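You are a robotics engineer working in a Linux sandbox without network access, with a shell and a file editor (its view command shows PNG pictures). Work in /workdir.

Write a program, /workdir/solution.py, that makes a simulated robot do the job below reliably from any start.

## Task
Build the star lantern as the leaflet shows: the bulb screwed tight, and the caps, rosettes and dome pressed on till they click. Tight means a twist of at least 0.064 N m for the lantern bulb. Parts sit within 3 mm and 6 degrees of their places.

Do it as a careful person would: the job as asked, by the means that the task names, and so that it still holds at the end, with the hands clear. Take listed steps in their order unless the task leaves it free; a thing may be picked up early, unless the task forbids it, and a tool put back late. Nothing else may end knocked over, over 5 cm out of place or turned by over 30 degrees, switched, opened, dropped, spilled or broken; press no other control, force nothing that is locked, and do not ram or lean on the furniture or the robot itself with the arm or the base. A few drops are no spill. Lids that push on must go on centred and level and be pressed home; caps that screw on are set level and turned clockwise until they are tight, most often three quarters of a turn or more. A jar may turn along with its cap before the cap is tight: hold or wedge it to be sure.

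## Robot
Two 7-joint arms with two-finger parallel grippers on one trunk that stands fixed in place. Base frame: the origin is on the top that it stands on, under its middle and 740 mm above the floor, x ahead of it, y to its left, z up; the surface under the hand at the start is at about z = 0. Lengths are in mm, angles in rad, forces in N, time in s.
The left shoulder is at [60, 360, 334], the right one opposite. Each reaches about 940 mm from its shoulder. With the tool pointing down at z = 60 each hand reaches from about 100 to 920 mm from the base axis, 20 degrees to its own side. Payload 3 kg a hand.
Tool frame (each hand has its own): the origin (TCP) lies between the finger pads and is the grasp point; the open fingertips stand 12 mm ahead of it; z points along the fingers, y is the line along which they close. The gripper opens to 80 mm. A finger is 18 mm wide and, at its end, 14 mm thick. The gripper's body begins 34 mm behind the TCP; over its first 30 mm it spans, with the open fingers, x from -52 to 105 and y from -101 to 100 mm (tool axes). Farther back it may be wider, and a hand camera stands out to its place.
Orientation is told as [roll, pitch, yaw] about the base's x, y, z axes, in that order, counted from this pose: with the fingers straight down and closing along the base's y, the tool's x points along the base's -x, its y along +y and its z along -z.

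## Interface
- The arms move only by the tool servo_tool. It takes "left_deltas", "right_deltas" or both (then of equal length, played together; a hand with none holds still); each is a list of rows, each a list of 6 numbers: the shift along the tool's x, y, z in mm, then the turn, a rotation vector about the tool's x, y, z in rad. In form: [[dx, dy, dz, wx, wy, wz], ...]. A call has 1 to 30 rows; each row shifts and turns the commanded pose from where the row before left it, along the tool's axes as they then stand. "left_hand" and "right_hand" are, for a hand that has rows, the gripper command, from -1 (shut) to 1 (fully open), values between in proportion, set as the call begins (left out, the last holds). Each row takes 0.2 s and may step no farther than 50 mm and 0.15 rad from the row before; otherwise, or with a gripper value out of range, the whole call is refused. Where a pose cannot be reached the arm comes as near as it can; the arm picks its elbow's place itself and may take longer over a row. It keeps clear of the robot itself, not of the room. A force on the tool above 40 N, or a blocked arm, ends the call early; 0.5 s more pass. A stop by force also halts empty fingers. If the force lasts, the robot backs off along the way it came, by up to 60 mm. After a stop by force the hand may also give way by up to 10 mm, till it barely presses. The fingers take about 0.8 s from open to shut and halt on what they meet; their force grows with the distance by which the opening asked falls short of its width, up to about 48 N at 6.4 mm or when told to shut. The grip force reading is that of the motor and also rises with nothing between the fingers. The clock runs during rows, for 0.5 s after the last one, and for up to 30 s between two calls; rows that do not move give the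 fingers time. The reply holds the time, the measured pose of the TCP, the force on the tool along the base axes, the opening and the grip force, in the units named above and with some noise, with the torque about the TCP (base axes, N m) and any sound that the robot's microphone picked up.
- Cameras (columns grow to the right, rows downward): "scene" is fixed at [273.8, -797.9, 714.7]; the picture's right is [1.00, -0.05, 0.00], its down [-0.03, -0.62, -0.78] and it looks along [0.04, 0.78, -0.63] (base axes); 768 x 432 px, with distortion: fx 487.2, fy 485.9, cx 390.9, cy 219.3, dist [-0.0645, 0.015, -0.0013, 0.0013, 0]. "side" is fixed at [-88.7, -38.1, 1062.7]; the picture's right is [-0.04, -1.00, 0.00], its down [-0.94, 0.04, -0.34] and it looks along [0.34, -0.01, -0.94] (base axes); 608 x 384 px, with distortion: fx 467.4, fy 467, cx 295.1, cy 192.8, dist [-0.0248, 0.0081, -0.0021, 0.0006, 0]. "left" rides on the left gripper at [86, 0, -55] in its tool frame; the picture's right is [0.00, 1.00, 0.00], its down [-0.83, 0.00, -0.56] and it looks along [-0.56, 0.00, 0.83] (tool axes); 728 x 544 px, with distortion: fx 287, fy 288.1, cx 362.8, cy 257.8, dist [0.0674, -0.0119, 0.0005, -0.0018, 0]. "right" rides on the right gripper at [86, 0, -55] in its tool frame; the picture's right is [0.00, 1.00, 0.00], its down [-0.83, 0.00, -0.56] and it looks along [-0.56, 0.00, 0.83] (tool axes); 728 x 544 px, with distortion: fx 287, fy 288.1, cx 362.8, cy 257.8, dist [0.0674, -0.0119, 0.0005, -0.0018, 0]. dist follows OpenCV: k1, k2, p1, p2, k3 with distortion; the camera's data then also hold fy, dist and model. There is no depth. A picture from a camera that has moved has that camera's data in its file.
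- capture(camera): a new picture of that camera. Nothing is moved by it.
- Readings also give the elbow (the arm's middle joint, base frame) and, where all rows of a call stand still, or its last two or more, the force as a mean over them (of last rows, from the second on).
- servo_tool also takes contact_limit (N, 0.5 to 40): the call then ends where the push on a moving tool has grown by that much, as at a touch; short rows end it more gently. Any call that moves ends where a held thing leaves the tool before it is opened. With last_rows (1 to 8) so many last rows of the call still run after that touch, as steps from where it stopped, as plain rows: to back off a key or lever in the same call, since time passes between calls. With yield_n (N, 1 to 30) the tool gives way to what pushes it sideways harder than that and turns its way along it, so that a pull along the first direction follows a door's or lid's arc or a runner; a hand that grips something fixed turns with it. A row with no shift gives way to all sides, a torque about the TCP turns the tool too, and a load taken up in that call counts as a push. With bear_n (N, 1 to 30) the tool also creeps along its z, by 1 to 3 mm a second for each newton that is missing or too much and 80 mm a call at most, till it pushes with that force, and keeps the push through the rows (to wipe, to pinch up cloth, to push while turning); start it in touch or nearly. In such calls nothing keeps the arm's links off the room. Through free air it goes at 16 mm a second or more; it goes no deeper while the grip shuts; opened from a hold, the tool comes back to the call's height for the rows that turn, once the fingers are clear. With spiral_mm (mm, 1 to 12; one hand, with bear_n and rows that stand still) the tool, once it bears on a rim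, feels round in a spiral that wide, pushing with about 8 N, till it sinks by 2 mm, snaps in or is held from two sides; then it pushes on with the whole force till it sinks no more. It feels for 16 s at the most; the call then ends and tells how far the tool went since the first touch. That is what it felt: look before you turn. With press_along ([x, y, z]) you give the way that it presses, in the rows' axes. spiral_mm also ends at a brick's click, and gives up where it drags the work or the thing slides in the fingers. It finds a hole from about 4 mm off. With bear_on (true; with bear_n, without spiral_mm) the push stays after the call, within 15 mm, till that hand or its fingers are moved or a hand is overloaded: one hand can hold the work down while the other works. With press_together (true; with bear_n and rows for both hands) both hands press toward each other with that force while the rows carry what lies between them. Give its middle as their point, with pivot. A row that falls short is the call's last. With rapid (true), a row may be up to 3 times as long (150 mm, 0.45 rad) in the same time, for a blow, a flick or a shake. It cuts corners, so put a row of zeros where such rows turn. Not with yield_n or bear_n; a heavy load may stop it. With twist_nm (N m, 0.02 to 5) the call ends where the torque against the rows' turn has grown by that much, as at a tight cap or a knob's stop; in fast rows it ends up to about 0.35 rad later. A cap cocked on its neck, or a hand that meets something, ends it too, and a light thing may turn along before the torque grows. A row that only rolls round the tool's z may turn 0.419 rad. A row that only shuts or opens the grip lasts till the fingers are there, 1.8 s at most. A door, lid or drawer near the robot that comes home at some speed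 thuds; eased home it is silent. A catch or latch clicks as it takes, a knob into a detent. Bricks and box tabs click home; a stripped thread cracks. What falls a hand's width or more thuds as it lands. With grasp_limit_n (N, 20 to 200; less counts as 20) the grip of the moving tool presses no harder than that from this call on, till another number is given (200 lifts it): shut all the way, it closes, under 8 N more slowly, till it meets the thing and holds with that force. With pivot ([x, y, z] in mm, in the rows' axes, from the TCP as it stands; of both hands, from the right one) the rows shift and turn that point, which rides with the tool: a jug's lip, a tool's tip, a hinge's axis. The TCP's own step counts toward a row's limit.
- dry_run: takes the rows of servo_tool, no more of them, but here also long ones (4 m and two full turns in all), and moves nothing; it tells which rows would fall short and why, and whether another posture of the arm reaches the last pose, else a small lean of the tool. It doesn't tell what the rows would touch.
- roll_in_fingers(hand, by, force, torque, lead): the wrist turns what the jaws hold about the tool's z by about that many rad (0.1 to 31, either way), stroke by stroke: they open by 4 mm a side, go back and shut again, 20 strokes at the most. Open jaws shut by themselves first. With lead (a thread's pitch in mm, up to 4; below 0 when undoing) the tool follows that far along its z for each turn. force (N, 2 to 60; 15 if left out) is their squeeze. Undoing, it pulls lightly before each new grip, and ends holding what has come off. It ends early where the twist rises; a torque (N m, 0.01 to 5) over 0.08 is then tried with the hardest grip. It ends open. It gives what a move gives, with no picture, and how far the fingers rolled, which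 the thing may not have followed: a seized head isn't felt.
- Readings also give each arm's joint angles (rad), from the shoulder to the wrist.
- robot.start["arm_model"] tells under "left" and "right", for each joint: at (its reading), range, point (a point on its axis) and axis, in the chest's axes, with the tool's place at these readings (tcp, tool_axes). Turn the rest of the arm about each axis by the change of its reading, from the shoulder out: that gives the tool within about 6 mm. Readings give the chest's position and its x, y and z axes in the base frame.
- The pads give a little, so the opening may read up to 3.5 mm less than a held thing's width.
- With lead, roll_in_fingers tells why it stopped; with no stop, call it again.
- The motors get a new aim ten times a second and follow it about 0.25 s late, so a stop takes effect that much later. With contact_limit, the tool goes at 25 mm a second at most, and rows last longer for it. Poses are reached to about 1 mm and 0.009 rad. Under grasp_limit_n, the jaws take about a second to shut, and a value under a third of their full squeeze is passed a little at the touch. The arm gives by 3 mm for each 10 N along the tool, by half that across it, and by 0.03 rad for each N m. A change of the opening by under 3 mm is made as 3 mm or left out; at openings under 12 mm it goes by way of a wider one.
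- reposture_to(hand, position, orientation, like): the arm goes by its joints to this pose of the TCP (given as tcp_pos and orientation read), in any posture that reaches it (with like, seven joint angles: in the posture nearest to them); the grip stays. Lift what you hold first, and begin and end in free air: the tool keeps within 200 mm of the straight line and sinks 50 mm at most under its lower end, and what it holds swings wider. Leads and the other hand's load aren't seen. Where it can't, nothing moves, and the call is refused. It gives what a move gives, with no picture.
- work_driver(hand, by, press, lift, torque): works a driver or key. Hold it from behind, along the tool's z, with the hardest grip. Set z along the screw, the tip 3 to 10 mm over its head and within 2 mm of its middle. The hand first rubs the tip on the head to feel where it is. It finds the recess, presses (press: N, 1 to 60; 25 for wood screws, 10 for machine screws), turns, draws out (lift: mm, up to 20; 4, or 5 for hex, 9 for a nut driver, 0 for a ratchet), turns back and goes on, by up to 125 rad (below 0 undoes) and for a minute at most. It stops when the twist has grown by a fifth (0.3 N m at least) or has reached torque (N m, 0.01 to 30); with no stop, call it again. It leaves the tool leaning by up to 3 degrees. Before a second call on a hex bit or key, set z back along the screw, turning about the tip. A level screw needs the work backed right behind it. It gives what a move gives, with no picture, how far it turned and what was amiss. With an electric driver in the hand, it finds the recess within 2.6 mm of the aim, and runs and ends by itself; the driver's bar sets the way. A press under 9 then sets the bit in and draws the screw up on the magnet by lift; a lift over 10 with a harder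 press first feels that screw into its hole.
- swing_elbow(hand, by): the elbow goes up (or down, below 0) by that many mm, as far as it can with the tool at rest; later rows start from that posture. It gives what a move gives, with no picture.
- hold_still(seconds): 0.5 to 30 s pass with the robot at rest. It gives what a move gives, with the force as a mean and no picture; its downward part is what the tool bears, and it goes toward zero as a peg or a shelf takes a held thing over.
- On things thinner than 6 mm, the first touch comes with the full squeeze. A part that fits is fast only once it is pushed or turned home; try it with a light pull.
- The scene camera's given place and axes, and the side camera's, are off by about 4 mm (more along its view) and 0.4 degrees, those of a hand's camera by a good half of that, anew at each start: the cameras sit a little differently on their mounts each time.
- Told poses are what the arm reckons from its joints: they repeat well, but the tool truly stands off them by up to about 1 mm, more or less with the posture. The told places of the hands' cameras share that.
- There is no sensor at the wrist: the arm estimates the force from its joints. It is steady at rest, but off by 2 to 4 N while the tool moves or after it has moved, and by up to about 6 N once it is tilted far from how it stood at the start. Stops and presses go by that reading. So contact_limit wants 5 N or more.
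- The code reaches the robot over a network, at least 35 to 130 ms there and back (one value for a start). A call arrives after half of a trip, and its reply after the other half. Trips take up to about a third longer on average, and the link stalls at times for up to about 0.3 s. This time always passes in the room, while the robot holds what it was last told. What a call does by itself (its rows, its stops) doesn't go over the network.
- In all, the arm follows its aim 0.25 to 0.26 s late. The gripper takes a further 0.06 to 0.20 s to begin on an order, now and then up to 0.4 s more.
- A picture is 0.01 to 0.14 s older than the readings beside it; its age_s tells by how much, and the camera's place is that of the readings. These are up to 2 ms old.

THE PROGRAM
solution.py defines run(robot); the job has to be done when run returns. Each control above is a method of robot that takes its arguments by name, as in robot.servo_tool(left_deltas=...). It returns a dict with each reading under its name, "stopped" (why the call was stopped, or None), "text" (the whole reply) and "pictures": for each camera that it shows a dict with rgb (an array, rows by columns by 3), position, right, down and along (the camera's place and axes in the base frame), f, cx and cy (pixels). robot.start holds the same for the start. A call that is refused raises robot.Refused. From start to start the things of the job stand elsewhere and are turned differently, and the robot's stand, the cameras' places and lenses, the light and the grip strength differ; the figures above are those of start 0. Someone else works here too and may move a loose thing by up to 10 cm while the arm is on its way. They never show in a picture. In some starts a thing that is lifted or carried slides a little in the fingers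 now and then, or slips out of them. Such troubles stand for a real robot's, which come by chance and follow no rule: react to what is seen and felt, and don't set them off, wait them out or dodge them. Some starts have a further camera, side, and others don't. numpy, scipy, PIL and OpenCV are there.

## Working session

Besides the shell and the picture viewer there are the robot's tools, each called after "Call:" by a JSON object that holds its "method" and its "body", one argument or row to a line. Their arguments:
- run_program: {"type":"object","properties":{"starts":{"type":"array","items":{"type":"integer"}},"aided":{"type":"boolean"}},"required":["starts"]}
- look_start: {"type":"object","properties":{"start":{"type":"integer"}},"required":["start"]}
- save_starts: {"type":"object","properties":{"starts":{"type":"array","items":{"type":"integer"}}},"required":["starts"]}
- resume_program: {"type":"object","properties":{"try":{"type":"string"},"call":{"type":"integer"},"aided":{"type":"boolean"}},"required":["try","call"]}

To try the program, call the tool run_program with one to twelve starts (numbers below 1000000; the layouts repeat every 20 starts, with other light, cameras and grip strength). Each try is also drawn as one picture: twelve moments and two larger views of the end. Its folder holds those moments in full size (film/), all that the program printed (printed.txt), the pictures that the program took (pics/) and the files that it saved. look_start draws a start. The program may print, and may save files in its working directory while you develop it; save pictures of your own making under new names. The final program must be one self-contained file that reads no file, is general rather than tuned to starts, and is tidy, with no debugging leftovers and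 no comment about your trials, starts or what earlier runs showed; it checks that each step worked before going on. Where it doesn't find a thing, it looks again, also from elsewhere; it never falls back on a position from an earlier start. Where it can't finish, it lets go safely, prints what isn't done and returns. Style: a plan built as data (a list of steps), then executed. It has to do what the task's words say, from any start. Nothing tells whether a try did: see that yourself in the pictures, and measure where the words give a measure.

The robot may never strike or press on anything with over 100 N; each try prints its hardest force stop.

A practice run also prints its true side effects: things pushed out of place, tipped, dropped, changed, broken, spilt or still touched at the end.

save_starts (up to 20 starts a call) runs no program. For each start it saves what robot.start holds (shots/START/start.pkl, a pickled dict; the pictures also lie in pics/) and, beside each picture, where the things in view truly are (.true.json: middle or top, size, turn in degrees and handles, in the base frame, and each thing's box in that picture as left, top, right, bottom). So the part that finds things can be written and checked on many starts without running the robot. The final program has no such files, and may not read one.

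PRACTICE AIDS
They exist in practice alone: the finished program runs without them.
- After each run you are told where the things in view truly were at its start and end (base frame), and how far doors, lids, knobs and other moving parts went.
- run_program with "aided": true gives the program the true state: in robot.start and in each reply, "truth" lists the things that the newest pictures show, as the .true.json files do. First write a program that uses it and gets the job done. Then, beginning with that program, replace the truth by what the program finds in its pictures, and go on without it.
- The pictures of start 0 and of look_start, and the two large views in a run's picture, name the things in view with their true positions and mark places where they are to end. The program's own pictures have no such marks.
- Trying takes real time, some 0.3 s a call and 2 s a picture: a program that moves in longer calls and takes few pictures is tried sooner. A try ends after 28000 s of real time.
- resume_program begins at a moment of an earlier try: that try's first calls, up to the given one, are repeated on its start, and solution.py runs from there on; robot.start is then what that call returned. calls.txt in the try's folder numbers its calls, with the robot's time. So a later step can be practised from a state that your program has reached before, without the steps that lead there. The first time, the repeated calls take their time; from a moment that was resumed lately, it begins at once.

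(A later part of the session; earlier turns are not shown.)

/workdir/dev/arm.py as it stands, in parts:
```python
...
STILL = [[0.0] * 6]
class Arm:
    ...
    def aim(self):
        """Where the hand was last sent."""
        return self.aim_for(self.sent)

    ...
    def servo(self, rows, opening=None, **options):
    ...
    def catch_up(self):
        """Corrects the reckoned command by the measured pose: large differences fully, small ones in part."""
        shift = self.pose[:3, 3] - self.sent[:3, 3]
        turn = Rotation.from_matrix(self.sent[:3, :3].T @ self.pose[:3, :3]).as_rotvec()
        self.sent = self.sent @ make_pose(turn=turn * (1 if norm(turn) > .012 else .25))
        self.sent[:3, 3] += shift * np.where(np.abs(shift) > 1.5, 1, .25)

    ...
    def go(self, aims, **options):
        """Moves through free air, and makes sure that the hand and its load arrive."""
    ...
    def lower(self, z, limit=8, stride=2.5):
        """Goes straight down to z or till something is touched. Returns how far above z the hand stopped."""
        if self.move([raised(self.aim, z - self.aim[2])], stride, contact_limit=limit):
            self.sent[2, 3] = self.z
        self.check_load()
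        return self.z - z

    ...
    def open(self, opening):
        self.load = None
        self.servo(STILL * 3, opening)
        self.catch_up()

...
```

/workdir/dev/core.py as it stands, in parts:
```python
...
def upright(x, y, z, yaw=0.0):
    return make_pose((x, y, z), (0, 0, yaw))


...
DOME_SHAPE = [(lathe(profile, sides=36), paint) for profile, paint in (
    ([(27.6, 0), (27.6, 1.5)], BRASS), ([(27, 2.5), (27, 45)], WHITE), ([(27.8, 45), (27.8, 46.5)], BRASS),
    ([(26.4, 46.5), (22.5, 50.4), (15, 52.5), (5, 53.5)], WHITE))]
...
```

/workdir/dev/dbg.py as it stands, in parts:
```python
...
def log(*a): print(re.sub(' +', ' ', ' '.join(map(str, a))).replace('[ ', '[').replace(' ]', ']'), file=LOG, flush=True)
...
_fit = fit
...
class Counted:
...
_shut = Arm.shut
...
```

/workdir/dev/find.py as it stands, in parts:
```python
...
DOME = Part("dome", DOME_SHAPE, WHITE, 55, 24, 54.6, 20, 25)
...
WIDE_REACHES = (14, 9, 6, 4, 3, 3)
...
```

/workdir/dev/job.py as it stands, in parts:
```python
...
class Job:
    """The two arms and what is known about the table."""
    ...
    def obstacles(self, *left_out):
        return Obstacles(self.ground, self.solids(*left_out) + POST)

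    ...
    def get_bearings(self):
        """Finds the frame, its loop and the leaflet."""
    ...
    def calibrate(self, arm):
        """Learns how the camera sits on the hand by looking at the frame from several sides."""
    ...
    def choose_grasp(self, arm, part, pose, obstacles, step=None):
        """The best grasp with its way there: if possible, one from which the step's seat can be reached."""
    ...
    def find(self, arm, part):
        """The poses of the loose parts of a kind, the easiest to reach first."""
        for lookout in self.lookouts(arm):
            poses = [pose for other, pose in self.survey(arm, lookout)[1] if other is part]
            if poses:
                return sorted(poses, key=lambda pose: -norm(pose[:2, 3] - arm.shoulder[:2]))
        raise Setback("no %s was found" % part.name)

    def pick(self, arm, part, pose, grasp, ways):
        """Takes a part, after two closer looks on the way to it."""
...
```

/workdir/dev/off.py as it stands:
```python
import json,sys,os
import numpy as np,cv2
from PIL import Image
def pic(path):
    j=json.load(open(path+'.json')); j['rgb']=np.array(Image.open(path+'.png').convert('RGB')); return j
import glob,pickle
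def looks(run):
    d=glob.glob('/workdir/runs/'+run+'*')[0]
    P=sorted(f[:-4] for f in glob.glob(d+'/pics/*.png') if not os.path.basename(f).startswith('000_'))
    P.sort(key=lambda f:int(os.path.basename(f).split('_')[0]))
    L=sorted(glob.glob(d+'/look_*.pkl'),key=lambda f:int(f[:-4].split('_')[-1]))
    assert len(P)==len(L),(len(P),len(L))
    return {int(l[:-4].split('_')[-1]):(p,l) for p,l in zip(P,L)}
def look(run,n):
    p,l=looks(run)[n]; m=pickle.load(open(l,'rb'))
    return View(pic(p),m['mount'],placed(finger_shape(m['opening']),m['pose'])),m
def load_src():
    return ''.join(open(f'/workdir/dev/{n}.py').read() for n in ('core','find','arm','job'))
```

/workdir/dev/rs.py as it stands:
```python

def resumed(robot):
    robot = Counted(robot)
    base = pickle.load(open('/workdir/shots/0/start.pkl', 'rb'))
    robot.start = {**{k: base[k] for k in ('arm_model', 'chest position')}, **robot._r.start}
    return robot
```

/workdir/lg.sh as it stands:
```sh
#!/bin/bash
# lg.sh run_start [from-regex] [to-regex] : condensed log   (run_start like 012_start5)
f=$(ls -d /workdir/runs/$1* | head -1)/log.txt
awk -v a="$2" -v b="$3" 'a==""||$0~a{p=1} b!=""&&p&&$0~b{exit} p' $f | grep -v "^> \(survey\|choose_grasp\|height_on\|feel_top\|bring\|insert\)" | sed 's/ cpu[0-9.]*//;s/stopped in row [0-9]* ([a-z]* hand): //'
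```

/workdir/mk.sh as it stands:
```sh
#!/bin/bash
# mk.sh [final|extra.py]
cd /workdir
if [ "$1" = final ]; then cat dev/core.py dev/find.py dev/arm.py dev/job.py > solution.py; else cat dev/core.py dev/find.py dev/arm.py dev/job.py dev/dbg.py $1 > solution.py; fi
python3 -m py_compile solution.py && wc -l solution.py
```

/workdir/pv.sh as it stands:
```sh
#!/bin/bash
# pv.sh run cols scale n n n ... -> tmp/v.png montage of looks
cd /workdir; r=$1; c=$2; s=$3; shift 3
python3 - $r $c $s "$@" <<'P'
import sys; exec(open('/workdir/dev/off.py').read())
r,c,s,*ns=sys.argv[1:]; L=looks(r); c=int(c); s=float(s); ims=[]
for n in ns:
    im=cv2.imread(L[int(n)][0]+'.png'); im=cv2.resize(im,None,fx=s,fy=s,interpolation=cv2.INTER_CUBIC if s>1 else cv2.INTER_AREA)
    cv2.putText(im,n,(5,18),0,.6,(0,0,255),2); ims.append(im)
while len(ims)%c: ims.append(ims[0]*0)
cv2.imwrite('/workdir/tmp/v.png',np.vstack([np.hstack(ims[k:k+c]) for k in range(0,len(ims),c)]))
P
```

```bash
cd /workdir && ./lg.sh 012_start6 "#541" "#550" | cut -c1-130; ./lg.sh 012_start7 "#505" "#512" | cut -c1-130; cat > dev/x5.py <<'E'

def run(robot):
    robot = resumed(robot)
    job = Job(robot); arm = job.arms['left']
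    pose = upright(*arm.aim[:2], 0)
    arm.open(66); arm.go([np.r_[arm.aim[:2], 76, arm.aim[3:]]], stride=10)
    a = _fit([arm.look()], DOME_SHAPE, pose, (4, 4, 1, 0, 0, 0), (), WIDE_REACHES)
    print(round(a.share, 2), a.pose[:3, 3] - pose[:3, 3])
E
./mk.sh "dev/rs.py dev/x5.py"
```

```text
. #541 856.3 l [448.7 87.7 105.4 -0.71 -0.] w65.5 g0.0 F[-0.9 1. -1.] 
~ #542 look_again [409.45 119.65 0.8 0. -0. 102.99] d[-1.02 1.5 0.8 -0. -0. 0.] n118 s0.93
. #543 858.5 l [409.4 119.8 73.5 -0.71 -0.] w65.5 g0.0 F[-0.4 -0.5 -0.9] 
~ #544 look_again [409.43 119.66 0.8 -0. -0. 102.99] d[0.02 0.02 -0. -0. -0. 0.] n175 s0.68
. #545 859.7 l [409.5 119.7 73.5 -0.71 -0.] w65.5 g0.1 F[-0.3 -0.5 -0.9] 
. #546 863.5 l [409.2 119.9 36.9 -0.72 0.] w65.5 g0.0 F[-0.2 0. -1.2] 
. #547 866.0 l [409.2 119.9 36.9 -0.72 -0.] w54.9 g23.0 F[-0.3 0. -1.1] 
REF 548
. #549 867.7 l [409.1 119.9 73. -0.72 0.] w54.9 g22.7 F[-0.2 1.3 -1.7] 
< bring False
> set_down
. #551 869.6 l [329.9 140. 97.1 -0.69 0.] w54.9 g23.1 F[-0.5 -0.4 -1.8] 
. #552 876.2 l [329.7 139.8 38.4 -0.69 0.] w54.9 g22.9 F[1.1 -0.2 -0.4] 
. #553 877.4 l [330.6 139.9 36.8 -0.69 0.] w54.9 g22.7 F[1.6 0.8 0.2] TOUCH
. #554 878.8 l [330.5 139.9 36.7 -0.69 -0.] w65.8 g0.1 F[0.9 0.9 -0.6] 
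. #555 880.3 l [330.5 139.8 75.3 -0.69 -0.] w65.8 g0.0 F[-1.7 1. -1.9] 
. #556 883.5 l [418.8 280. 300. 0. 0.6] w79.8 g0.0 F[0.7 -2.3 -2.6] 
~ #557 fit_frame [299.93 -37.78 -1.69 0.51 -0.14 5.36] d[0.35 -0.18 0.05 -0. -0.01 -0.09] n470 s0.89
< survey True
. #558 886.4 l [399.5 59.9 299.5 -0. 0.6] w79.8 g0.0 F[0.4 0. -1.2] 
~ #559 fit_frame [298.93 -36.83 0.37 0.39 -0.11 5.37] d[-0.9 1.05 2.06 -0.11 0.03 0.01] n426 s0.75
< survey True
. #560 890.3 l [399.8 470.2 300.1 -0. 0.6] w79.8 g0.0 F[-0.6 -2.1 -0.6] 
~ #561 fit_frame [301.57 -36.75 1.27 0.44 -0.09 5.92] d[2.64 -0.16 0.9 0.05 0.02 0.55] n85 s0.63
~ #561 fit_frame [301.49 -36.84 1.93 0.08 0. 5.69] d[-0.94 -4.77 1.93 0.08 0. 0.62] n86 s0.57
< survey False
. #562 893.0 l [520.3 329.7 300.1 0.3 0.6] w79.8 g0.1 F[-1.6 0. -0.6] 
~ #563 fit_frame [299.93 -39.59 -2.52 0.37 -0.09 5.38] d[0.73 -2.86 -2.87 -0.02 0.02 0.01] n277 s0.83
< survey True
. #564 896.2 l [329.6 160.1 299.5 -0.7 0.6] w79.8 g0.1 F[0.4 0.2 -1.7] 
~ #565 fit_frame [300.11 -36.95 -0.77 0.36 -0.12 5.49] d[0.43 2.63 1.73 -0. -0.03 0.1] n173 s0.49
~ #565 fit_frame [300.17 -36.83 -0.68 0.11 -0.05 5.82] d[-2.12 -2.62 -0.68 0.11 -0.06 -0.26] n182 s0.40
< survey False red(479,608) bul(725,387)
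. #566 897.9 l [329.8 160.2 299.5 -0.7 0.6] w79.8 g0.1 F[0.5 0.3 -1.8] 
. #567 899.9 l [329.6 160.3 359.7 -0.7 0.6] w79.8 g0.0 F[-0.8 -1. -0.2] 
. #568 902.3 l [420.1 280.1 299.5 -0. 0.6] w79.8 g0.0 F[-1.6 -1.2 -1.4] 
~ #569 fit_frame [299.82 -37.69 -1.68 0.46 -0.15 5.46] d[0.08 1.9 0.83 0.09 -0.06 0.07] n445 s0.86
< survey True
. #570 905.1 l [399. 60.3 299.6 -0. 0.61] w79.8 g0.0 F[-0.8 -0.6 0.2] 
~ #571 fit_frame [299.29 -37.73 -0.23 0.38 -0.12 5.4] d[-0.53 0.03 1.45 -0.08 0.03 -0.06] n426 s0.75
< survey True
. #572 909.0 l [400.7 470.1 299.5 0. 0.6] w79.8 g0.1 F[-1.1 -2.5 -1.] 
~ #573 fit_frame [302.18 -36.79 0.62 0.44 -0.08 6.11] d[2.97 0.67 0.84 0.06 0.04 0.71] n78 s0.62
~ #573 fit_frame [302.52 -35.9 1.42 0.05 0.05 6.13] d[0.18 -3.93 1.42 0.05 0.05 1.06] n81 s0.54
< survey False
. #574 911.7 l [520.5 329.5 300. 0.3 0.6] w79.8 g0.1 F[-2.1 -1.5 0.7] 
~ #575 fit_frame [299.58 -39.6 -2.5 0.36 -0.12 5.36] d[0.1 -1.9 -2.26 -0.02 0. -0.04] n304 s0.85
< survey True
. #576 914.9 l [330. 160. 299.6 -0.7 0.6] w79.8 g0.1 F[0.4 0.4 -1.3] 
~ #577 fit_frame [300. -36.87 -0.86 0.38 -0.15 5.27] d[0.68 2.69 1.62 0.01 -0.03 -0.08] n166 s0.46
~ #577 fit_frame [300.12 -36.66 -0.72 0.1 -0.07 5.9] d[-0.16 -2.66 -0.72 0.1 -0.08 -0.19] n182 s0.39
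< survey False red(479,608)
. #578 916.7 l [330.1 160. 299.6 -0.7 0.6] w79.8 g0.0 F[0.4 0.3 -1.2] 
. #579 918.7 l [329.7 160.3 359.8 -0.7 0.6] w79.8 g0.1 F[1. -0.8 -2.] 
. #580 921.1 l [420.3 280.2 299.9 -0. 0.6] w79.8 g0.1 F[-0.5 -0.1 -1.] 
~ #581 fit_frame [299.63 -37.57 -1.87 0.43 -0.14 5.5] d[0.24 2.02 0.62 0.07 -0.03 0.14] n442 s0.88
< survey True
. #582 923.9 l [399.5 59.5 299.6 -0. 0.6] w79.8 g0.2 F[-0.4 -1.2 -1.6] 
~ #583 fit_frame [298.64 -36.91 -0.07 0.35 -0.13 5.41] d[-0.91 0.76 1.81 -0.08 0.02 -0.09] n439 s0.76
< survey True
. #584 927.8 l [399.1 470.2 301.1 0. 0.6] w79.8 g0.0 F[-0.2 -1.9 -0.5] heard: thud
~ #585 fit_frame [301.24 -37.16 0.84 0.39 -0.11 5.92] d[2.57 -0.49 0.9 0.05 0.02 0.5] n77 s0.60
~ #585 fit_frame [301.57 -36.34 1.99 0.09 0.02 5.9] d[-0.81 -4.28 1.99 0.1 0.01 0.83] n86 s0.59
< survey False dom(416,274)
< choose_grasp [415.87 274.43 40. -0.14 -0.]
> pick dome
. #587 931.7 l [465.6 267.7 106. -0.13 -0.] w65.8 g0.1 F[-0.4 -2.5 -0.7] 
~ #588 look_again [413.49 273.93 5.1 -0. -0. 100.09] d[-0.08 2.43 1.1 -0. -0. 0.] n25 s0.20
! SETBACK pick the dome isn't where it was
. #589 933.2 l [465.6 267.8 106. -0.13 -0.] w77.0 g0.0 F[-0.3 -2.5 -0.7] 
. #590 934.9 l [465.4 268.4 165.4 -0.13 -0.] w77.0 g0.0 F[0.2 -1.2 0.3] 
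. #591 937.2 l [419.7 279.9 300.3 -0. 0.6] w79.8 g0.0 F[-0.7 -0.4 -0.6] 
~ #592 fit_frame [299.79 -37.85 -1.49 0.45 -0.16 5.47] d[1.05 -1.05 -1.42 0.1 -0.04 0.06] n433 s0.88
< survey True
. #593 940.0 l [399.3 59.8 299.4 -0. 0.6] w79.8 g0.0 F[0.1 -1. -0.6] 
~ #594 fit_frame [298.65 -37.02 -0.08 0.39 -0.11 5.34] d[-1.05 0.95 1.4 -0.06 0.06 -0.13] n509 s0.90
< survey True dom(420,280)
< choose_grasp [420.11 280.43 40. -0.18 -0.]
> pick dome
. #596 943.9 l [469.4 271.5 105.1 -0.18 0.] w66.1 g0.0 F[-0.3 0. -0.4] 
~ #597 look_again [417.75 277.22 3.2 -0. 0. 79.74] d[-3.58 1.76 -0.8 -0. 0. -0.] n18 s0.15
! SETBACK pick the dome isn't where it was
. #598 945.4 l [469.4 271.5 105. -0.18 0.] w77.0 g0.1 F[-0.3 0. -0.4] 
. #599 947.4 l [469.4 271.8 165.1 -0.18 0.] w77.0 g0.0 F[-0.1 0.3 0.6] 
. #600 949.6 l [419.9 280.7 300.3 -0. 0.6] w80.1 g0.1 F[-1.4 -0.8 -1.1] 
~ #601 fit_frame [299.97 -37.68 -1.75 0.47 -0.15 5.56] d[1.25 -0.79 -1.66 0.08 -0.05 0.22] n421 s0.86
< survey True
. #602 952.4 l [400.1 60. 300.2 -0. 0.6] w80.1 g0.0 F[0.6 -1.3 -1.7] 
~ #603 fit_frame [298.82 -36.93 0. 0.39 -0.09 5.24] d[-1.07 0.87 1.74 -0.07 0.06 -0.32] n493 s0.87
< survey True dom(420,281)
< choose_grasp [419.62 280.56 41.61 -0.12 0.21]
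> pick dome
. #606 956.4 l [468.9 275.3 105.3 -0.12 0.21] w66.1 g0.0 F[-0.9 0.3 0.4] 
~ #607 look_again [420.06 278.16 3.87 0. 0. 83.04] d[-2.33 -0.73 -0.13 0. -0. -0.] n13 s0.13
! SETBACK pick the dome isn't where it was
. #608 957.9 l [468.9 275.2 105.3 -0.12 0.21] w77.0 g0.1 F[-0.9 0.4 0.4] 
. #609 959.9 l [468.9 275.5 165.3 -0.12 0.21] w77.0 g0.0 F[-1.1 -1.3 -0.1] 
. #610 963.1 l [339.5 569.8 329.9 0. 0.01] w77.0 g0.0 F[-1. -0.5 -0.7] 
. #505 836.4 l [529.9 350.1 73.5 -0.05 -0.] w65.9 g0.2 F[1.7 -0.3 -0.9] 
~ #506 look_again [530.19 349.8 0.89 -0. -0. -147.06] d[0.02 -0.02 0.09 0. -0. 0.] n186 s0.66
. #507 837.7 l [530. 350.2 73.5 -0.05 -0.] w65.9 g0.1 F[1.7 -0.3 -1.] 
. #508 841.5 l [529.9 349.7 36.8 -0.05 -0.] w65.9 g0.0 F[0.6 0.4 -0.2] 
. #509 843.9 l [529.9 349.7 36.8 -0.05 -0.] w56.0 g22.6 F[0.6 0.7 0.] 
REF 510
. #511 845.7 l [529.6 349.7 73.2 -0.05 0.] w56.0 g22.1 F[1.3 0.8 -3.5] 
< bring False
> set_down
. #513 847.8 l [529.8 260.1 96.5 -0.21 0.] w56.0 g22.3 F[0.4 1.1 -2.5] 
. #514 854.4 l [530.2 260. 37.8 -0.21 0.] w56.0 g21.6 F[1.9 0.7 -0.6] 
. #515 855.7 l [530.2 260. 36.5 -0.21 -0.] w56.0 g22.0 F[1.9 1.4 -0.4] TOUCH
. #516 857.3 l [530.2 260. 36.7 -0.21 -0.] w65.9 g0.1 F[1.2 1.5 0.1] 
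. #517 859.0 l [529.6 260.5 74.4 -0.21 -0.] w65.9 g0.1 F[0.4 0. -3.] 
. #518 861.6 l [420.3 279.9 300.7 0.01 0.6] w79.9 g0.0 F[1.3 1.1 -2.7] 
~ #519 fit_frame [306.63 -28.56 0.59 0.24 -0.02 -1.49] d[0.19 0. 0.25 0.03 -0.07 0.05] n451 s0.83
< survey True
. #520 864.7 l [399.9 59.5 299.6 0. 0.6] w79.9 g0.0 F[0.8 1.8 -2.3] 
~ #521 fit_frame [307.37 -28.24 1.11 0.19 0.06 -1.73] d[0.73 0.34 0.52 -0.06 0.08 -0.24] n403 s0.72
< survey True
. #522 868.7 l [400.1 469.9 300.6 0. 0.6] w79.9 g0.1 F[-0.6 1.6 -2.] 
~ #523 fit_frame [306.39 -29.31 1.45 0.23 0.05 -1.11] d[-0.95 -1.1 0.33 0.04 -0.01 0.62] n84 s0.60
~ #523 fit_frame [306.6 -29.16 1.46 0.05 -0.05 70.97] d[-5.33 -0.36 1.46 0.01 -0.06 -0.01] n92 s0.55
< survey False
. #524 871.6 l [520.3 329. 299.9 0.3 0.6] w79.9 g0.2 F[-0.7 0.9 -2.] 
~ #525 fit_frame [307.22 -29.41 0.36 0.13 0.02 -1.59] d[-0.12 -1.18 -0.75 -0.06 -0.05 0.14] n327 s0.82
< survey True
. #526 875.0 l [330.2 160. 299.8 -0.7 0.6] w79.9 g0.1 F[2.5 2. -3.6] 
~ #527 fit_frame [306.78 -28.3 1.09 0.09 0.03 -1.55] d[-0.47 1.1 0.73 -0.03 0.01 0.04] n150 s0.38
~ #527 fit_frame [306.56 -28.69 0.57 -0.02 -0.05 70.66] d[-1.15 1.11 0.57 -0.04 -0.03 0.69] n156 s0.30
< survey False
. #528 876.9 l [330.3 160.1 299.8 -0.7 0.6] w79.9 g0.0 F[2.5 1.9 -3.5] 
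. #529 879.0 l [329.7 160.2 359.6 -0.7 0.6] w79.9 g0.0 F[2.1 1.6 -3.8] 
. #530 881.5 l [420.4 280.1 300.1 -0. 0.6] w79.9 g0.0 F[-0.3 0.1 -2.1] 
~ #531 fit_frame [307.15 -28.62 0.79 0.17 -0.05 -1.48] d[-0.09 0.8 0.43 0.05 -0.07 0.11] n453 s0.85
< survey True
. #532 884.4 l [399.9 59.2 299.6 -0. 0.6] w79.9 g0.1 F[-0.3 1.4 -1.8] 
~ #533 fit_frame [307.44 -28.27 1.24 0.12 0. -1.73] d[0.28 0.36 0.45 -0.06 0.05 -0.24] n407 s0.72
< survey True
. #534 888.4 l [399.3 470.8 300.1 -0. 0.6] w79.9 g0.1 F[0.2 -0.2 -1.6] heard: thud
~ #535 fit_frame [307.57 -29.31 1.84 0.14 0.02 -0.96] d[0.17 -1.03 0.6 0.02 0.02 0.77] n87 s0.61
~ #535 fit_frame [307.02 -30.12 0.9 0.02 -0.04 70.53] d[-4.2 -0.49 0.9 -0.01 -0.04 0.56] n84 s0.52
< survey False dom(603,314)
< choose_grasp [603.39 314.21 37.61 0.03 0.21]
> pick dome
. #538 893.3 l [653.8 315.7 105.2 0.04 0.21] w65.9 g0.0 F[0.1 1.6 -0.1] 
~ #539 look_again [603.07 313.6 1.82 -0. 0. 164.] d[0.14 0.68 1.82 0. 0. -0.] n100 s0.97
. #540 895.6 l [603.5 313.9 77.2 0.04 0.21] w65.9 g0.1 F[0.8 -0.4 -2.1] 
~ #541 look_again [602.73 313.51 0.37 -0. 0. 164.] d[0.3 0.18 -1.45 0. -0. 0.] n152 s0.61
. #542 896.8 l [602.7 312.9 77.2 0.04 0.21] w65.9 g0.0 F[0.9 0. -2.4] 
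. #543 900.9 l [602.5 312.9 38.2 0.04 0.21] w65.9 g0.1 F[2.6 0.4 -1.3] 
. #544 903.3 l [602.5 313. 38. 0.04 0.21] w55.4 g21.9 F[2.5 0.6 -1.3] 
REF 545
. #546 905.1 l [602.6 313.9 74.3 0.04 0.21] w55.4 g22.4 F[1.1 0.2 -1.8] 
< bring False
> set_down
. #548 907.2 l [590.2 400.3 98.5 0.07 0.21] w55.4 g22.8 F[2.4 0.3 -2.8] 
. #549 913.8 l [590.3 399.6 39.7 0.07 0.21] w55.4 g22.3 F[0. 0.5 -1.] 
. #550 915.2 l [590.6 399.5 37.9 0.07 0.21] w55.4 g21.9 F[0.2 1.2 -0.4] TOUCH
. #551 916.6 l [590.6 399.5 37.9 0.07 0.21] w66.4 g0.0 F[0.4 1.3 -0.6] 
. #552 918.2 l [590.6 399.7 75.9 0.07 0.21] w66.4 g0.1 F[0.6 0.2 -2.] 
. #553 921.5 l [419.8 280.3 299.9 -0. 0.6] w79.9 g0.1 F[0.5 1.7 -3.1] 
~ #554 fit_frame [307.19 -28.78 1.05 0.19 -0.04 -1.51] d[-0.23 -0.52 -0.19 0.08 -0.04 0.21] n464 s0.86
< survey True dom(591,398)
< choose_grasp [590.65 397.74 37.61 -0.03 0.21]
> pick dome
. #557 925.4 l [640.4 395.4 104.6 -0.04 0.21] w65.9 g0.1 F[1.2 -0.4 0.4] 
~ #558 look_again [591.15 399.58 1.57 0. 0. -145.9] d[-1.45 -1.25 1.57 0. 0. 0.] n96 s0.93
. #559 927.7 l [591.4 398.9 75.9 -0.03 0.21] w65.9 g0.0 F[1.9 -0.4 -1.2] 
~ #560 look_again [590.82 399.57 0.21 0. 0. -145.9] d[0.28 -0.17 -1.35 -0. -0. -0.] n156 s0.63
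. #561 928.9 l [591.5 398.9 76. -0.03 0.21] w65.9 g0.0 F[2. -0.3 -1.2] 
. #562 932.9 l [591.2 399.8 38. -0.03 0.21] w65.9 g0.0 F[1.2 1.1 -0.4] 
. #563 935.6 l [591.1 399.9 38. -0.03 0.21] w55.6 g21.4 F[1.3 1.1 -0.4] 
REF 564
. #565 937.4 l [591.3 399.6 74.7 -0.03 0.21] w55.6 g21.5 F[1.5 0.6 -3.4] 
. #567 941.7 l [306.3 -28.5 95.9 -0.65 0.21] w55.6 g22.0 F[1.4 -0.4 -1.5] 
< bring True
~ #568 fit_frame [307.18 -28.39 0.47 -0.09 0.04 -1.7] d[-0.03 0.38 -0.58 -0.28 0.08 -0.19] n678 s0.81
~ #568 see_load [305.36 -27.87 92.06 -0.54 -1.6 -37.38] d[-0.82 0.01 0.86 0. -1.65 0.] n91 s0.77
. #569 943.0 l [306.4 -28.2 95.9 -0.65 0.21] w55.6 g22.1 F[1.4 -0.4 -1.5] 
. #570 948.5 l [306.9 -27.9 53.4 -0.65 0.21] w55.6 g21.5 F[1.1 1.6 -0.8] TOUCH
> click dome
T 571 lantern frame [-11.84 5.45 18.84] 0 -92.0 178.5
~ #571 fit_frame [307.09 -28.25 0.43 -0.18 0.04 -1.69] d[-0.09 0.14 -0.04 -0.1 -0. 0.02] n631 s0.75
< height_on_seat [-0.52 0.52 0.69 -0.17 0.45 -179.86]
. #572 949.8 l [306.8 -27.9 53.3 -0.65 0.21] w55.6 g21.8 F[0.9 1.9 1.6] 
. #573 950.8 l [306.9 -28. 53.2 -0.65 0.21] w55.6 g22.2 F[0.1 3.4 7.7] 
. #574 951.8 l [307. -28.2 53.2 -0.65 0.21] w55.6 g21.9 F[-0.3 4.6 10.8] 
. #575 952.9 l [306.6 -27.5 52. -0.65 0.21] w55.6 g21.8 F[-0.9 7.4 13.6] heard: snap
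. #576 953.9 l [306.6 -27.4 52. -0.65 0.21] w55.6 g21.6 F[1.6 1.3 -0.8] 
. #577 955.3 l [306.6 -27.4 51.9 -0.65 0.21] w65.5 g0.0 F[2. 0.7 -1.3] 
. #578 956.9 l [306.3 -27.7 90.1 -0.65 0.21] w65.5 g0.0 F[1.7 0.3 -2.5] 
. #579 961.6 l [339.2 570. 330.6 -0. 0.] w65.5 g0.0 F[0.4 -1.5 0.1] 
1211 solution.py
```

Call:
{"method": "resume_program", "body": {
  "try": "012_start6",
  "call": 547
}}

```text
start 6: the program ran to its end; ended at 869 s after 3 calls; force stops 0; side effects: parol dome is still touched; picture: runs/015_start6/film.png
truly, at the start (base frame, mm): lantern frame middle [307.0, -35.0, 22.0], turned -85.0 degrees; red star point middle [395.0, 244.0, 14.0], turned -86.0 degrees; yellow star point middle [232.0, 371.0, 14.0], turned -104.0 degrees; blue star point middle [404.0, 349.0, 14.0], turned -91.0 degrees; orange star point middle [231.0, 261.0, 14.0], turned -82.0 degrees; purple star point middle [317.0, 362.0, 14.0], turned -101.0 degrees; brass cap middle [275.0, -239.0, 13.0], turned -90.0 degrees; brass cap middle [225.0, -274.0, 13.0], turned -90.0 degrees; brass cap middle [273.0, -314.0, 13.0], turned -90.0 degrees; brass cap middle [226.0, -354.0, 13.0], turned -90.0 degrees; brass cap middle [276.0, -389.0, 13.0], turned -90.0 degrees; green rosette middle [410.0, -241.0, 14.0], turned -90.0 degrees; green rosette middle [413.0, -311.0, 14.0], turned -73.0 degrees; green rosette middle [340.0, -243.0, 14.0], turned -56.0 degrees; green rosette middle [339.0, -313.0, 14.0], turned -39.0 degrees; green rosette middle [341.0, -383.0, 14.0], turned -22.0 degrees
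truly, at the end (base frame, mm): lantern frame middle [306.0, -37.0, 22.0], turned -85.0 degrees; red star point middle [370.0, -32.0, 24.0], turned 5.0 degrees; yellow star point middle [314.0, 32.0, 24.0], turned 77.0 degrees; blue star point middle [236.0, -1.0, 24.0], turned 148.0 degrees; purple star point middle [326.0, -105.0, 24.0], turned -67.0 degrees; brass cap middle [355.0, -33.0, 43.0], turned -91.0 degrees; brass cap middle [254.0, -76.0, 43.0], turned -52.0 degrees; brass cap middle [248.0, -8.0, 43.0], turned -39.0 degrees; brass cap middle [320.0, -91.0, 43.0], turned -95.0 degrees; brass cap middle [311.0, 19.0, 43.0], turned -19.0 degrees; green rosette middle [363.0, 19.0, 24.0], turned -85.0 degrees; green rosette middle [264.0, 42.0, 24.0], turned -50.0 degrees; green rosette middle [212.0, -45.0, 24.0], turned -12.0 degrees; green rosette middle [278.0, -121.0, 24.0], turned -85.0 degrees; green rosette middle [371.0, -82.0, 24.0], turned 95.0 degrees; lantern bulb middle [298.0, -38.0, 34.0], turned -29.0 degrees
0.33 [-4.25  0.1  -0.76]
```

```bash
cd /workdir
cat > dev/x4.py <<'E'

def run(robot):
    import os
    S = int(os.getcwd().split('start')[-1])
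    lo, hi = {6: (36.3, 37.5), 7: (36.3, 37.5), 2: (44, 48), 5: (48, 52)}[S]
    robot = Counted(robot); rng = np.random.default_rng(S)
    job = Job(robot); job.get_bearings(); arm = job.arms['left']; job.calibrate(arm)
    pose = job.find(arm, DOME)[0]
    job.pick(arm, DOME, pose, *job.choose_grasp(arm, DOME, pose, job.obstacles(pose)))
    spot = np.array([520., 420.])
    arm.go([np.r_[arm.aim[:2], 130, arm.aim[3:]], np.r_[spot, 130, 0, 0], np.r_[spot, 50, 0, 0]])
    arm.lower(25, limit=6, stride=2); arm.open(66)
    def off():
        g = upright(*arm.pose[:2, 3], 0, arm.aim[3]); v = arm.look()
        a = max((_fit([v], DOME_SHAPE, g @ upright(0, y, 0), (1, 3, .3, 0, 0, 0), (), WIDE_REACHES[1:]) for y in (0, 5, -5)), key=lambda a: a.matched)
        return (inv(g) @ a.pose)[:2, 3], a.pose[:2, 3], a.share
    res = []
    for k in range(130):
        z = rng.uniform(lo, hi); yaw = np.clip(arm.aim[3] + rng.uniform(-.13, .13), -.8, .8)
        arm.go([np.r_[spot + rng.uniform(-1, 1, 2), z, yaw, 0]])
        _shut(arm, 25); w = arm.opening; z = arm.z
        arm.open(66); o, at, s = off(); stuck = abs(o[1]) > 3.2
        log('EXP', round(z, 1), w, o, round(s, 2), 'STUCK' * stuck)
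        if stuck:
            res.append((k, round(z, 1)))
            for name in ('wide', 'hard', 'shake y', 'shake x', 'roll', 'rock', 'rock y', 'twist', 'shake y', 'shake x', 'roll'):
                if name == 'wide': arm.open(80); arm.open(66)
                if name == 'hard': _shut(arm, 200); arm.open(66)
                if name == 'shake y': arm.servo([[0, 0, -1, 0, 0, 0]] + [[0, 40 * d, 0, 0, 0, 0] for d in (1, -1) * 3] + [[0, 0, 1, 0, 0, 0]] + STILL, rapid=True)
                if name == 'shake x': arm.servo([[0, 0, -1, 0, 0, 0]] + [[40 * d, 0, 0, 0, 0, 0] for d in (1, -1) * 3] + [[0, 0, 1, 0, 0, 0]] + STILL, rapid=True)
                if name == 'roll': arm.servo([[0, 0, 0, 0, 0, .4 * d] for d in (1, -1) * 3] + STILL)
                if name == 'rock': arm.servo([[0, 0, 0, 0, .03 * d, 0] for d in (1, 1, 1, -1, -1, -1, -1, -1, -1, 1, 1, 1)] + STILL); arm.catch_up()
                if name == 'rock y': arm.servo([[0, 0, 0, .03 * d, 0, 0] for d in (1, 1, 1, -1, -1, -1, -1, -1, -1, 1, 1, 1)] + STILL); arm.catch_up()
                if name == 'twist':
                    _shut(arm, 40); arm.servo([[0, 0, 0, 0, .03 * d, 0] for d in (1, 1, 1, 1, -1, -1, -1, -1)] + STILL); arm.open(66)
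                o, at, s = off(); log('EXP   ', name, o, round(s, 2))
                arm.open(74); o2, at, s = off(); arm.open(66); log('EXP      ', o2, round(s, 2))
                if abs(o2[1] - o[1]) < 2: res.append(name); break
            else: break
            o, at, s = off()
        if s < .3: break
        spot = at if stuck else arm.pose[:2, 3] * .7 + at * .3
    print(k, res)
E
./mk.sh dev/x4.py
```

```text
1240 solution.py
```

Call:
{"method": "run_program", "body": {
  "starts": [2,5,6,7]
}}

```text
start 2: the program crashed; ended at 65 s after 42 calls; force stops 0; side effects: none; picture: runs/016_start2/film.png
truly, at the start (base frame, mm): lantern frame middle [341.0, 32.0, 22.0], turned -99.0 degrees; red star point middle [389.0, 271.0, 14.0], turned -82.0 degrees; yellow star point middle [219.0, 388.0, 14.0], turned -100.0 degrees; blue star point middle [392.0, 376.0, 14.0], turned -87.0 degrees; orange star point middle [225.0, 278.0, 14.0], turned -78.0 degrees; purple star point middle [305.0, 385.0, 14.0], turned -97.0 degrees; brass cap middle [253.0, -185.0, 13.0], turned -86.0 degrees; brass cap middle [205.0, -223.0, 13.0], turned -86.0 degrees; brass cap middle [255.0, -260.0, 13.0], turned -86.0 degrees; brass cap middle [210.0, -303.0, 13.0], turned -86.0 degrees; brass cap middle [262.0, -335.0, 13.0], turned -86.0 degrees; green rosette middle [388.0, -180.0, 14.0], turned -86.0 degrees; green rosette middle [394.0, -249.0, 14.0], turned -69.0 degrees; green rosette middle [318.0, -186.0, 14.0], turned -52.0 degrees; green rosette middle [320.0, -256.0, 14.0], turned -35.0 degrees; green rosette middle [327.0, -326.0, 14.0], turned -18.0 degrees
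truly, at the end (base frame, mm): lantern frame middle [341.0, 32.0, 22.0], turned -99.0 degrees; red star point middle [389.0, 271.0, 14.0], turned -82.0 degrees; yellow star point middle [219.0, 388.0, 14.0], turned -100.0 degrees; blue star point middle [392.0, 376.0, 14.0], turned -87.0 degrees; orange star point middle [225.0, 278.0, 14.0], turned -78.0 degrees; purple star point middle [305.0, 385.0, 14.0], turned -97.0 degrees; brass cap middle [253.0, -185.0, 13.0], turned -86.0 degrees; brass cap middle [205.0, -223.0, 13.0], turned -86.0 degrees; brass cap middle [255.0, -260.0, 13.0], turned -86.0 degrees; brass cap middle [210.0, -303.0, 13.0], turned -86.0 degrees; brass cap middle [262.0, -335.0, 13.0], turned -86.0 degrees; green rosette middle [388.0, -180.0, 14.0], turned -86.0 degrees; green rosette middle [394.0, -249.0, 14.0], turned -69.0 degrees; green rosette middle [318.0, -186.0, 14.0], turned -52.0 degrees; green rosette middle [320.0, -256.0, 14.0], turned -35.0 degrees; green rosette middle [327.0, -326.0, 14.0], turned -18.0 degrees
Traceback (most recent call last):
  File "solution.py", line 1220, in run
    log('EXP', round(z, 1), w, o, round(s, 2), 'STUCK' * stuck)
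                                               ~~~~~~~~^~~~~~~
TypeError: can't multiply sequence by non-int of type 'numpy.bool'

start 5: the program crashed; ended at 65 s after 42 calls; force stops 0; side effects: none; picture: runs/016_start5/film.png
truly, at the start (base frame, mm): lantern frame middle [310.0, -4.0, 22.0], turned -89.0 degrees; red star point middle [384.0, 241.0, 14.0], turned -93.0 degrees; yellow star point middle [239.0, 388.0, 14.0], turned -111.0 degrees; blue star point middle [407.0, 344.0, 14.0], turned -98.0 degrees; orange star point middle [224.0, 278.0, 14.0], turned -89.0 degrees; purple star point middle [322.0, 368.0, 14.0], turned -108.0 degrees; brass cap middle [256.0, -208.0, 13.0], turned -89.0 degrees; brass cap middle [206.0, -244.0, 13.0], turned -89.0 degrees; brass cap middle [254.0, -283.0, 13.0], turned -89.0 degrees; brass cap middle [208.0, -324.0, 13.0], turned -89.0 degrees; brass cap middle [259.0, -358.0, 13.0], turned -89.0 degrees; green rosette middle [391.0, -209.0, 14.0], turned -89.0 degrees; green rosette middle [394.0, -279.0, 14.0], turned -72.0 degrees; green rosette middle [321.0, -212.0, 14.0], turned -55.0 degrees; green rosette middle [320.0, -282.0, 14.0], turned -38.0 degrees; green rosette middle [323.0, -352.0, 14.0], turned -21.0 degrees
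truly, at the end (base frame, mm): lantern frame middle [310.0, -4.0, 22.0], turned -89.0 degrees; red star point middle [384.0, 241.0, 14.0], turned -93.0 degrees; yellow star point middle [239.0, 388.0, 14.0], turned -111.0 degrees; blue star point middle [407.0, 344.0, 14.0], turned -98.0 degrees; orange star point middle [224.0, 278.0, 14.0], turned -89.0 degrees; brass cap middle [256.0, -208.0, 13.0], turned -89.0 degrees; brass cap middle [206.0, -244.0, 13.0], turned -89.0 degrees; brass cap middle [254.0, -283.0, 13.0], turned -89.0 degrees; brass cap middle [208.0, -324.0, 13.0], turned -89.0 degrees; brass cap middle [259.0, -358.0, 13.0], turned -89.0 degrees; green rosette middle [391.0, -209.0, 14.0], turned -89.0 degrees; green rosette middle [394.0, -279.0, 14.0], turned -72.0 degrees; green rosette middle [321.0, -212.0, 14.0], turned -55.0 degrees; green rosette middle [320.0, -282.0, 14.0], turned -38.0 degrees; green rosette middle [323.0, -352.0, 14.0], turned -21.0 degrees; lantern bulb middle [393.0, -347.0, 24.0], turned -89.0 degrees
Traceback (most recent call last):
  File "solution.py", line 1220, in run
    log('EXP', round(z, 1), w, o, round(s, 2), 'STUCK' * stuck)
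                                               ~~~~~~~~^~~~~~~
TypeError: can't multiply sequence by non-int of type 'numpy.bool'

start 6: the program crashed; ended at 64 s after 42 calls; force stops 0; side effects: none; picture: runs/016_start6/film.png
truly, at the start (base frame, mm): lantern frame middle [307.0, -35.0, 22.0], turned -85.0 degrees; red star point middle [395.0, 244.0, 14.0], turned -86.0 degrees; yellow star point middle [232.0, 371.0, 14.0], turned -104.0 degrees; blue star point middle [404.0, 349.0, 14.0], turned -91.0 degrees; orange star point middle [231.0, 261.0, 14.0], turned -82.0 degrees; purple star point middle [317.0, 362.0, 14.0], turned -101.0 degrees; brass cap middle [275.0, -239.0, 13.0], turned -90.0 degrees; brass cap middle [225.0, -274.0, 13.0], turned -90.0 degrees; brass cap middle [273.0, -314.0, 13.0], turned -90.0 degrees; brass cap middle [226.0, -354.0, 13.0], turned -90.0 degrees; brass cap middle [276.0, -389.0, 13.0], turned -90.0 degrees; green rosette middle [410.0, -241.0, 14.0], turned -90.0 degrees; green rosette middle [413.0, -311.0, 14.0], turned -73.0 degrees; green rosette middle [340.0, -243.0, 14.0], turned -56.0 degrees; green rosette middle [339.0, -313.0, 14.0], turned -39.0 degrees; green rosette middle [341.0, -383.0, 14.0], turned -22.0 degrees
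truly, at the end (base frame, mm): lantern frame middle [307.0, -35.0, 22.0], turned -85.0 degrees; red star point middle [395.0, 244.0, 14.0], turned -86.0 degrees; blue star point middle [404.0, 349.0, 14.0], turned -91.0 degrees; purple star point middle [317.0, 362.0, 14.0], turned -101.0 degrees; brass cap middle [275.0, -239.0, 13.0], turned -90.0 degrees; brass cap middle [225.0, -274.0, 13.0], turned -90.0 degrees; brass cap middle [273.0, -314.0, 13.0], turned -90.0 degrees; brass cap middle [226.0, -354.0, 13.0], turned -90.0 degrees; brass cap middle [276.0, -389.0, 13.0], turned -90.0 degrees; green rosette middle [410.0, -241.0, 14.0], turned -90.0 degrees; green rosette middle [413.0, -311.0, 14.0], turned -73.0 degrees; green rosette middle [340.0, -243.0, 14.0], turned -56.0 degrees; green rosette middle [339.0, -313.0, 14.0], turned -39.0 degrees; green rosette middle [341.0, -383.0, 14.0], turned -22.0 degrees; lantern bulb middle [411.0, -379.0, 24.0], turned -90.0 degrees; shell dome middle [524.0, 419.0, 28.0], turned -78.0 degrees
Traceback (most recent call last):
  File "solution.py", line 1220, in run
    log('EXP', round(z, 1), w, o, round(s, 2), 'STUCK' * stuck)
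                                               ~~~~~~~~^~~~~~~
TypeError: can't multiply sequence by non-int of type 'numpy.bool'

start 7: the program crashed; ended at 67 s after 42 calls; force stops 0; side effects: none; picture: runs/016_start7/film.png
truly, at the start (base frame, mm): lantern frame middle [316.0, -27.0, 22.0], turned -92.0 degrees; red star point middle [412.0, 254.0, 14.0], turned -78.0 degrees; yellow star point middle [233.0, 357.0, 14.0], turned -96.0 degrees; blue star point middle [407.0, 358.0, 14.0], turned -83.0 degrees; orange star point middle [248.0, 248.0, 14.0], turned -74.0 degrees; purple star point middle [319.0, 360.0, 14.0], turned -93.0 degrees; brass cap middle [274.0, -224.0, 13.0], turned -92.0 degrees; brass cap middle [223.0, -257.0, 13.0], turned -92.0 degrees; brass cap middle [268.0, -299.0, 13.0], turned -92.0 degrees; brass cap middle [220.0, -337.0, 13.0], turned -92.0 degrees; brass cap middle [268.0, -374.0, 13.0], turned -92.0 degrees; green rosette middle [409.0, -232.0, 14.0], turned -92.0 degrees; green rosette middle [408.0, -302.0, 14.0], turned -75.0 degrees; green rosette middle [339.0, -232.0, 14.0], turned -58.0 degrees; green rosette middle [334.0, -302.0, 14.0], turned -41.0 degrees; green rosette middle [334.0, -372.0, 14.0], turned -24.0 degrees
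truly, at the end (base frame, mm): lantern frame middle [316.0, -27.0, 22.0], turned -92.0 degrees; red star point middle [412.0, 254.0, 14.0], turned -78.0 degrees; yellow star point middle [233.0, 357.0, 14.0], turned -96.0 degrees; blue star point middle [407.0, 358.0, 14.0], turned -83.0 degrees; orange star point middle [248.0, 248.0, 14.0], turned -74.0 degrees; purple star point middle [319.0, 360.0, 14.0], turned -93.0 degrees; brass cap middle [274.0, -224.0, 13.0], turned -92.0 degrees; brass cap middle [223.0, -257.0, 13.0], turned -92.0 degrees; brass cap middle [268.0, -299.0, 13.0], turned -92.0 degrees; brass cap middle [220.0, -337.0, 13.0], turned -92.0 degrees; brass cap middle [268.0, -374.0, 13.0], turned -92.0 degrees; green rosette middle [409.0, -232.0, 14.0], turned -92.0 degrees; green rosette middle [408.0, -302.0, 14.0], turned -75.0 degrees; green rosette middle [339.0, -232.0, 14.0], turned -58.0 degrees; green rosette middle [334.0, -302.0, 14.0], turned -41.0 degrees; green rosette middle [334.0, -372.0, 14.0], turned -24.0 degrees
Traceback (most recent call last):
  File "solution.py", line 1220, in run
    log('EXP', round(z, 1), w, o, round(s, 2), 'STUCK' * stuck)
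                                               ~~~~~~~~^~~~~~~
TypeError: can't multiply sequence by non-int of type 'numpy.bool'
```

```bash
cd /workdir && sed -i "s/stuck = abs(o\[1\]) > 3.2/stuck = bool(abs(o[1]) > 3.2)/" dev/x4.py && ./mk.sh dev/x4.py
```

```text
1240 solution.py
```

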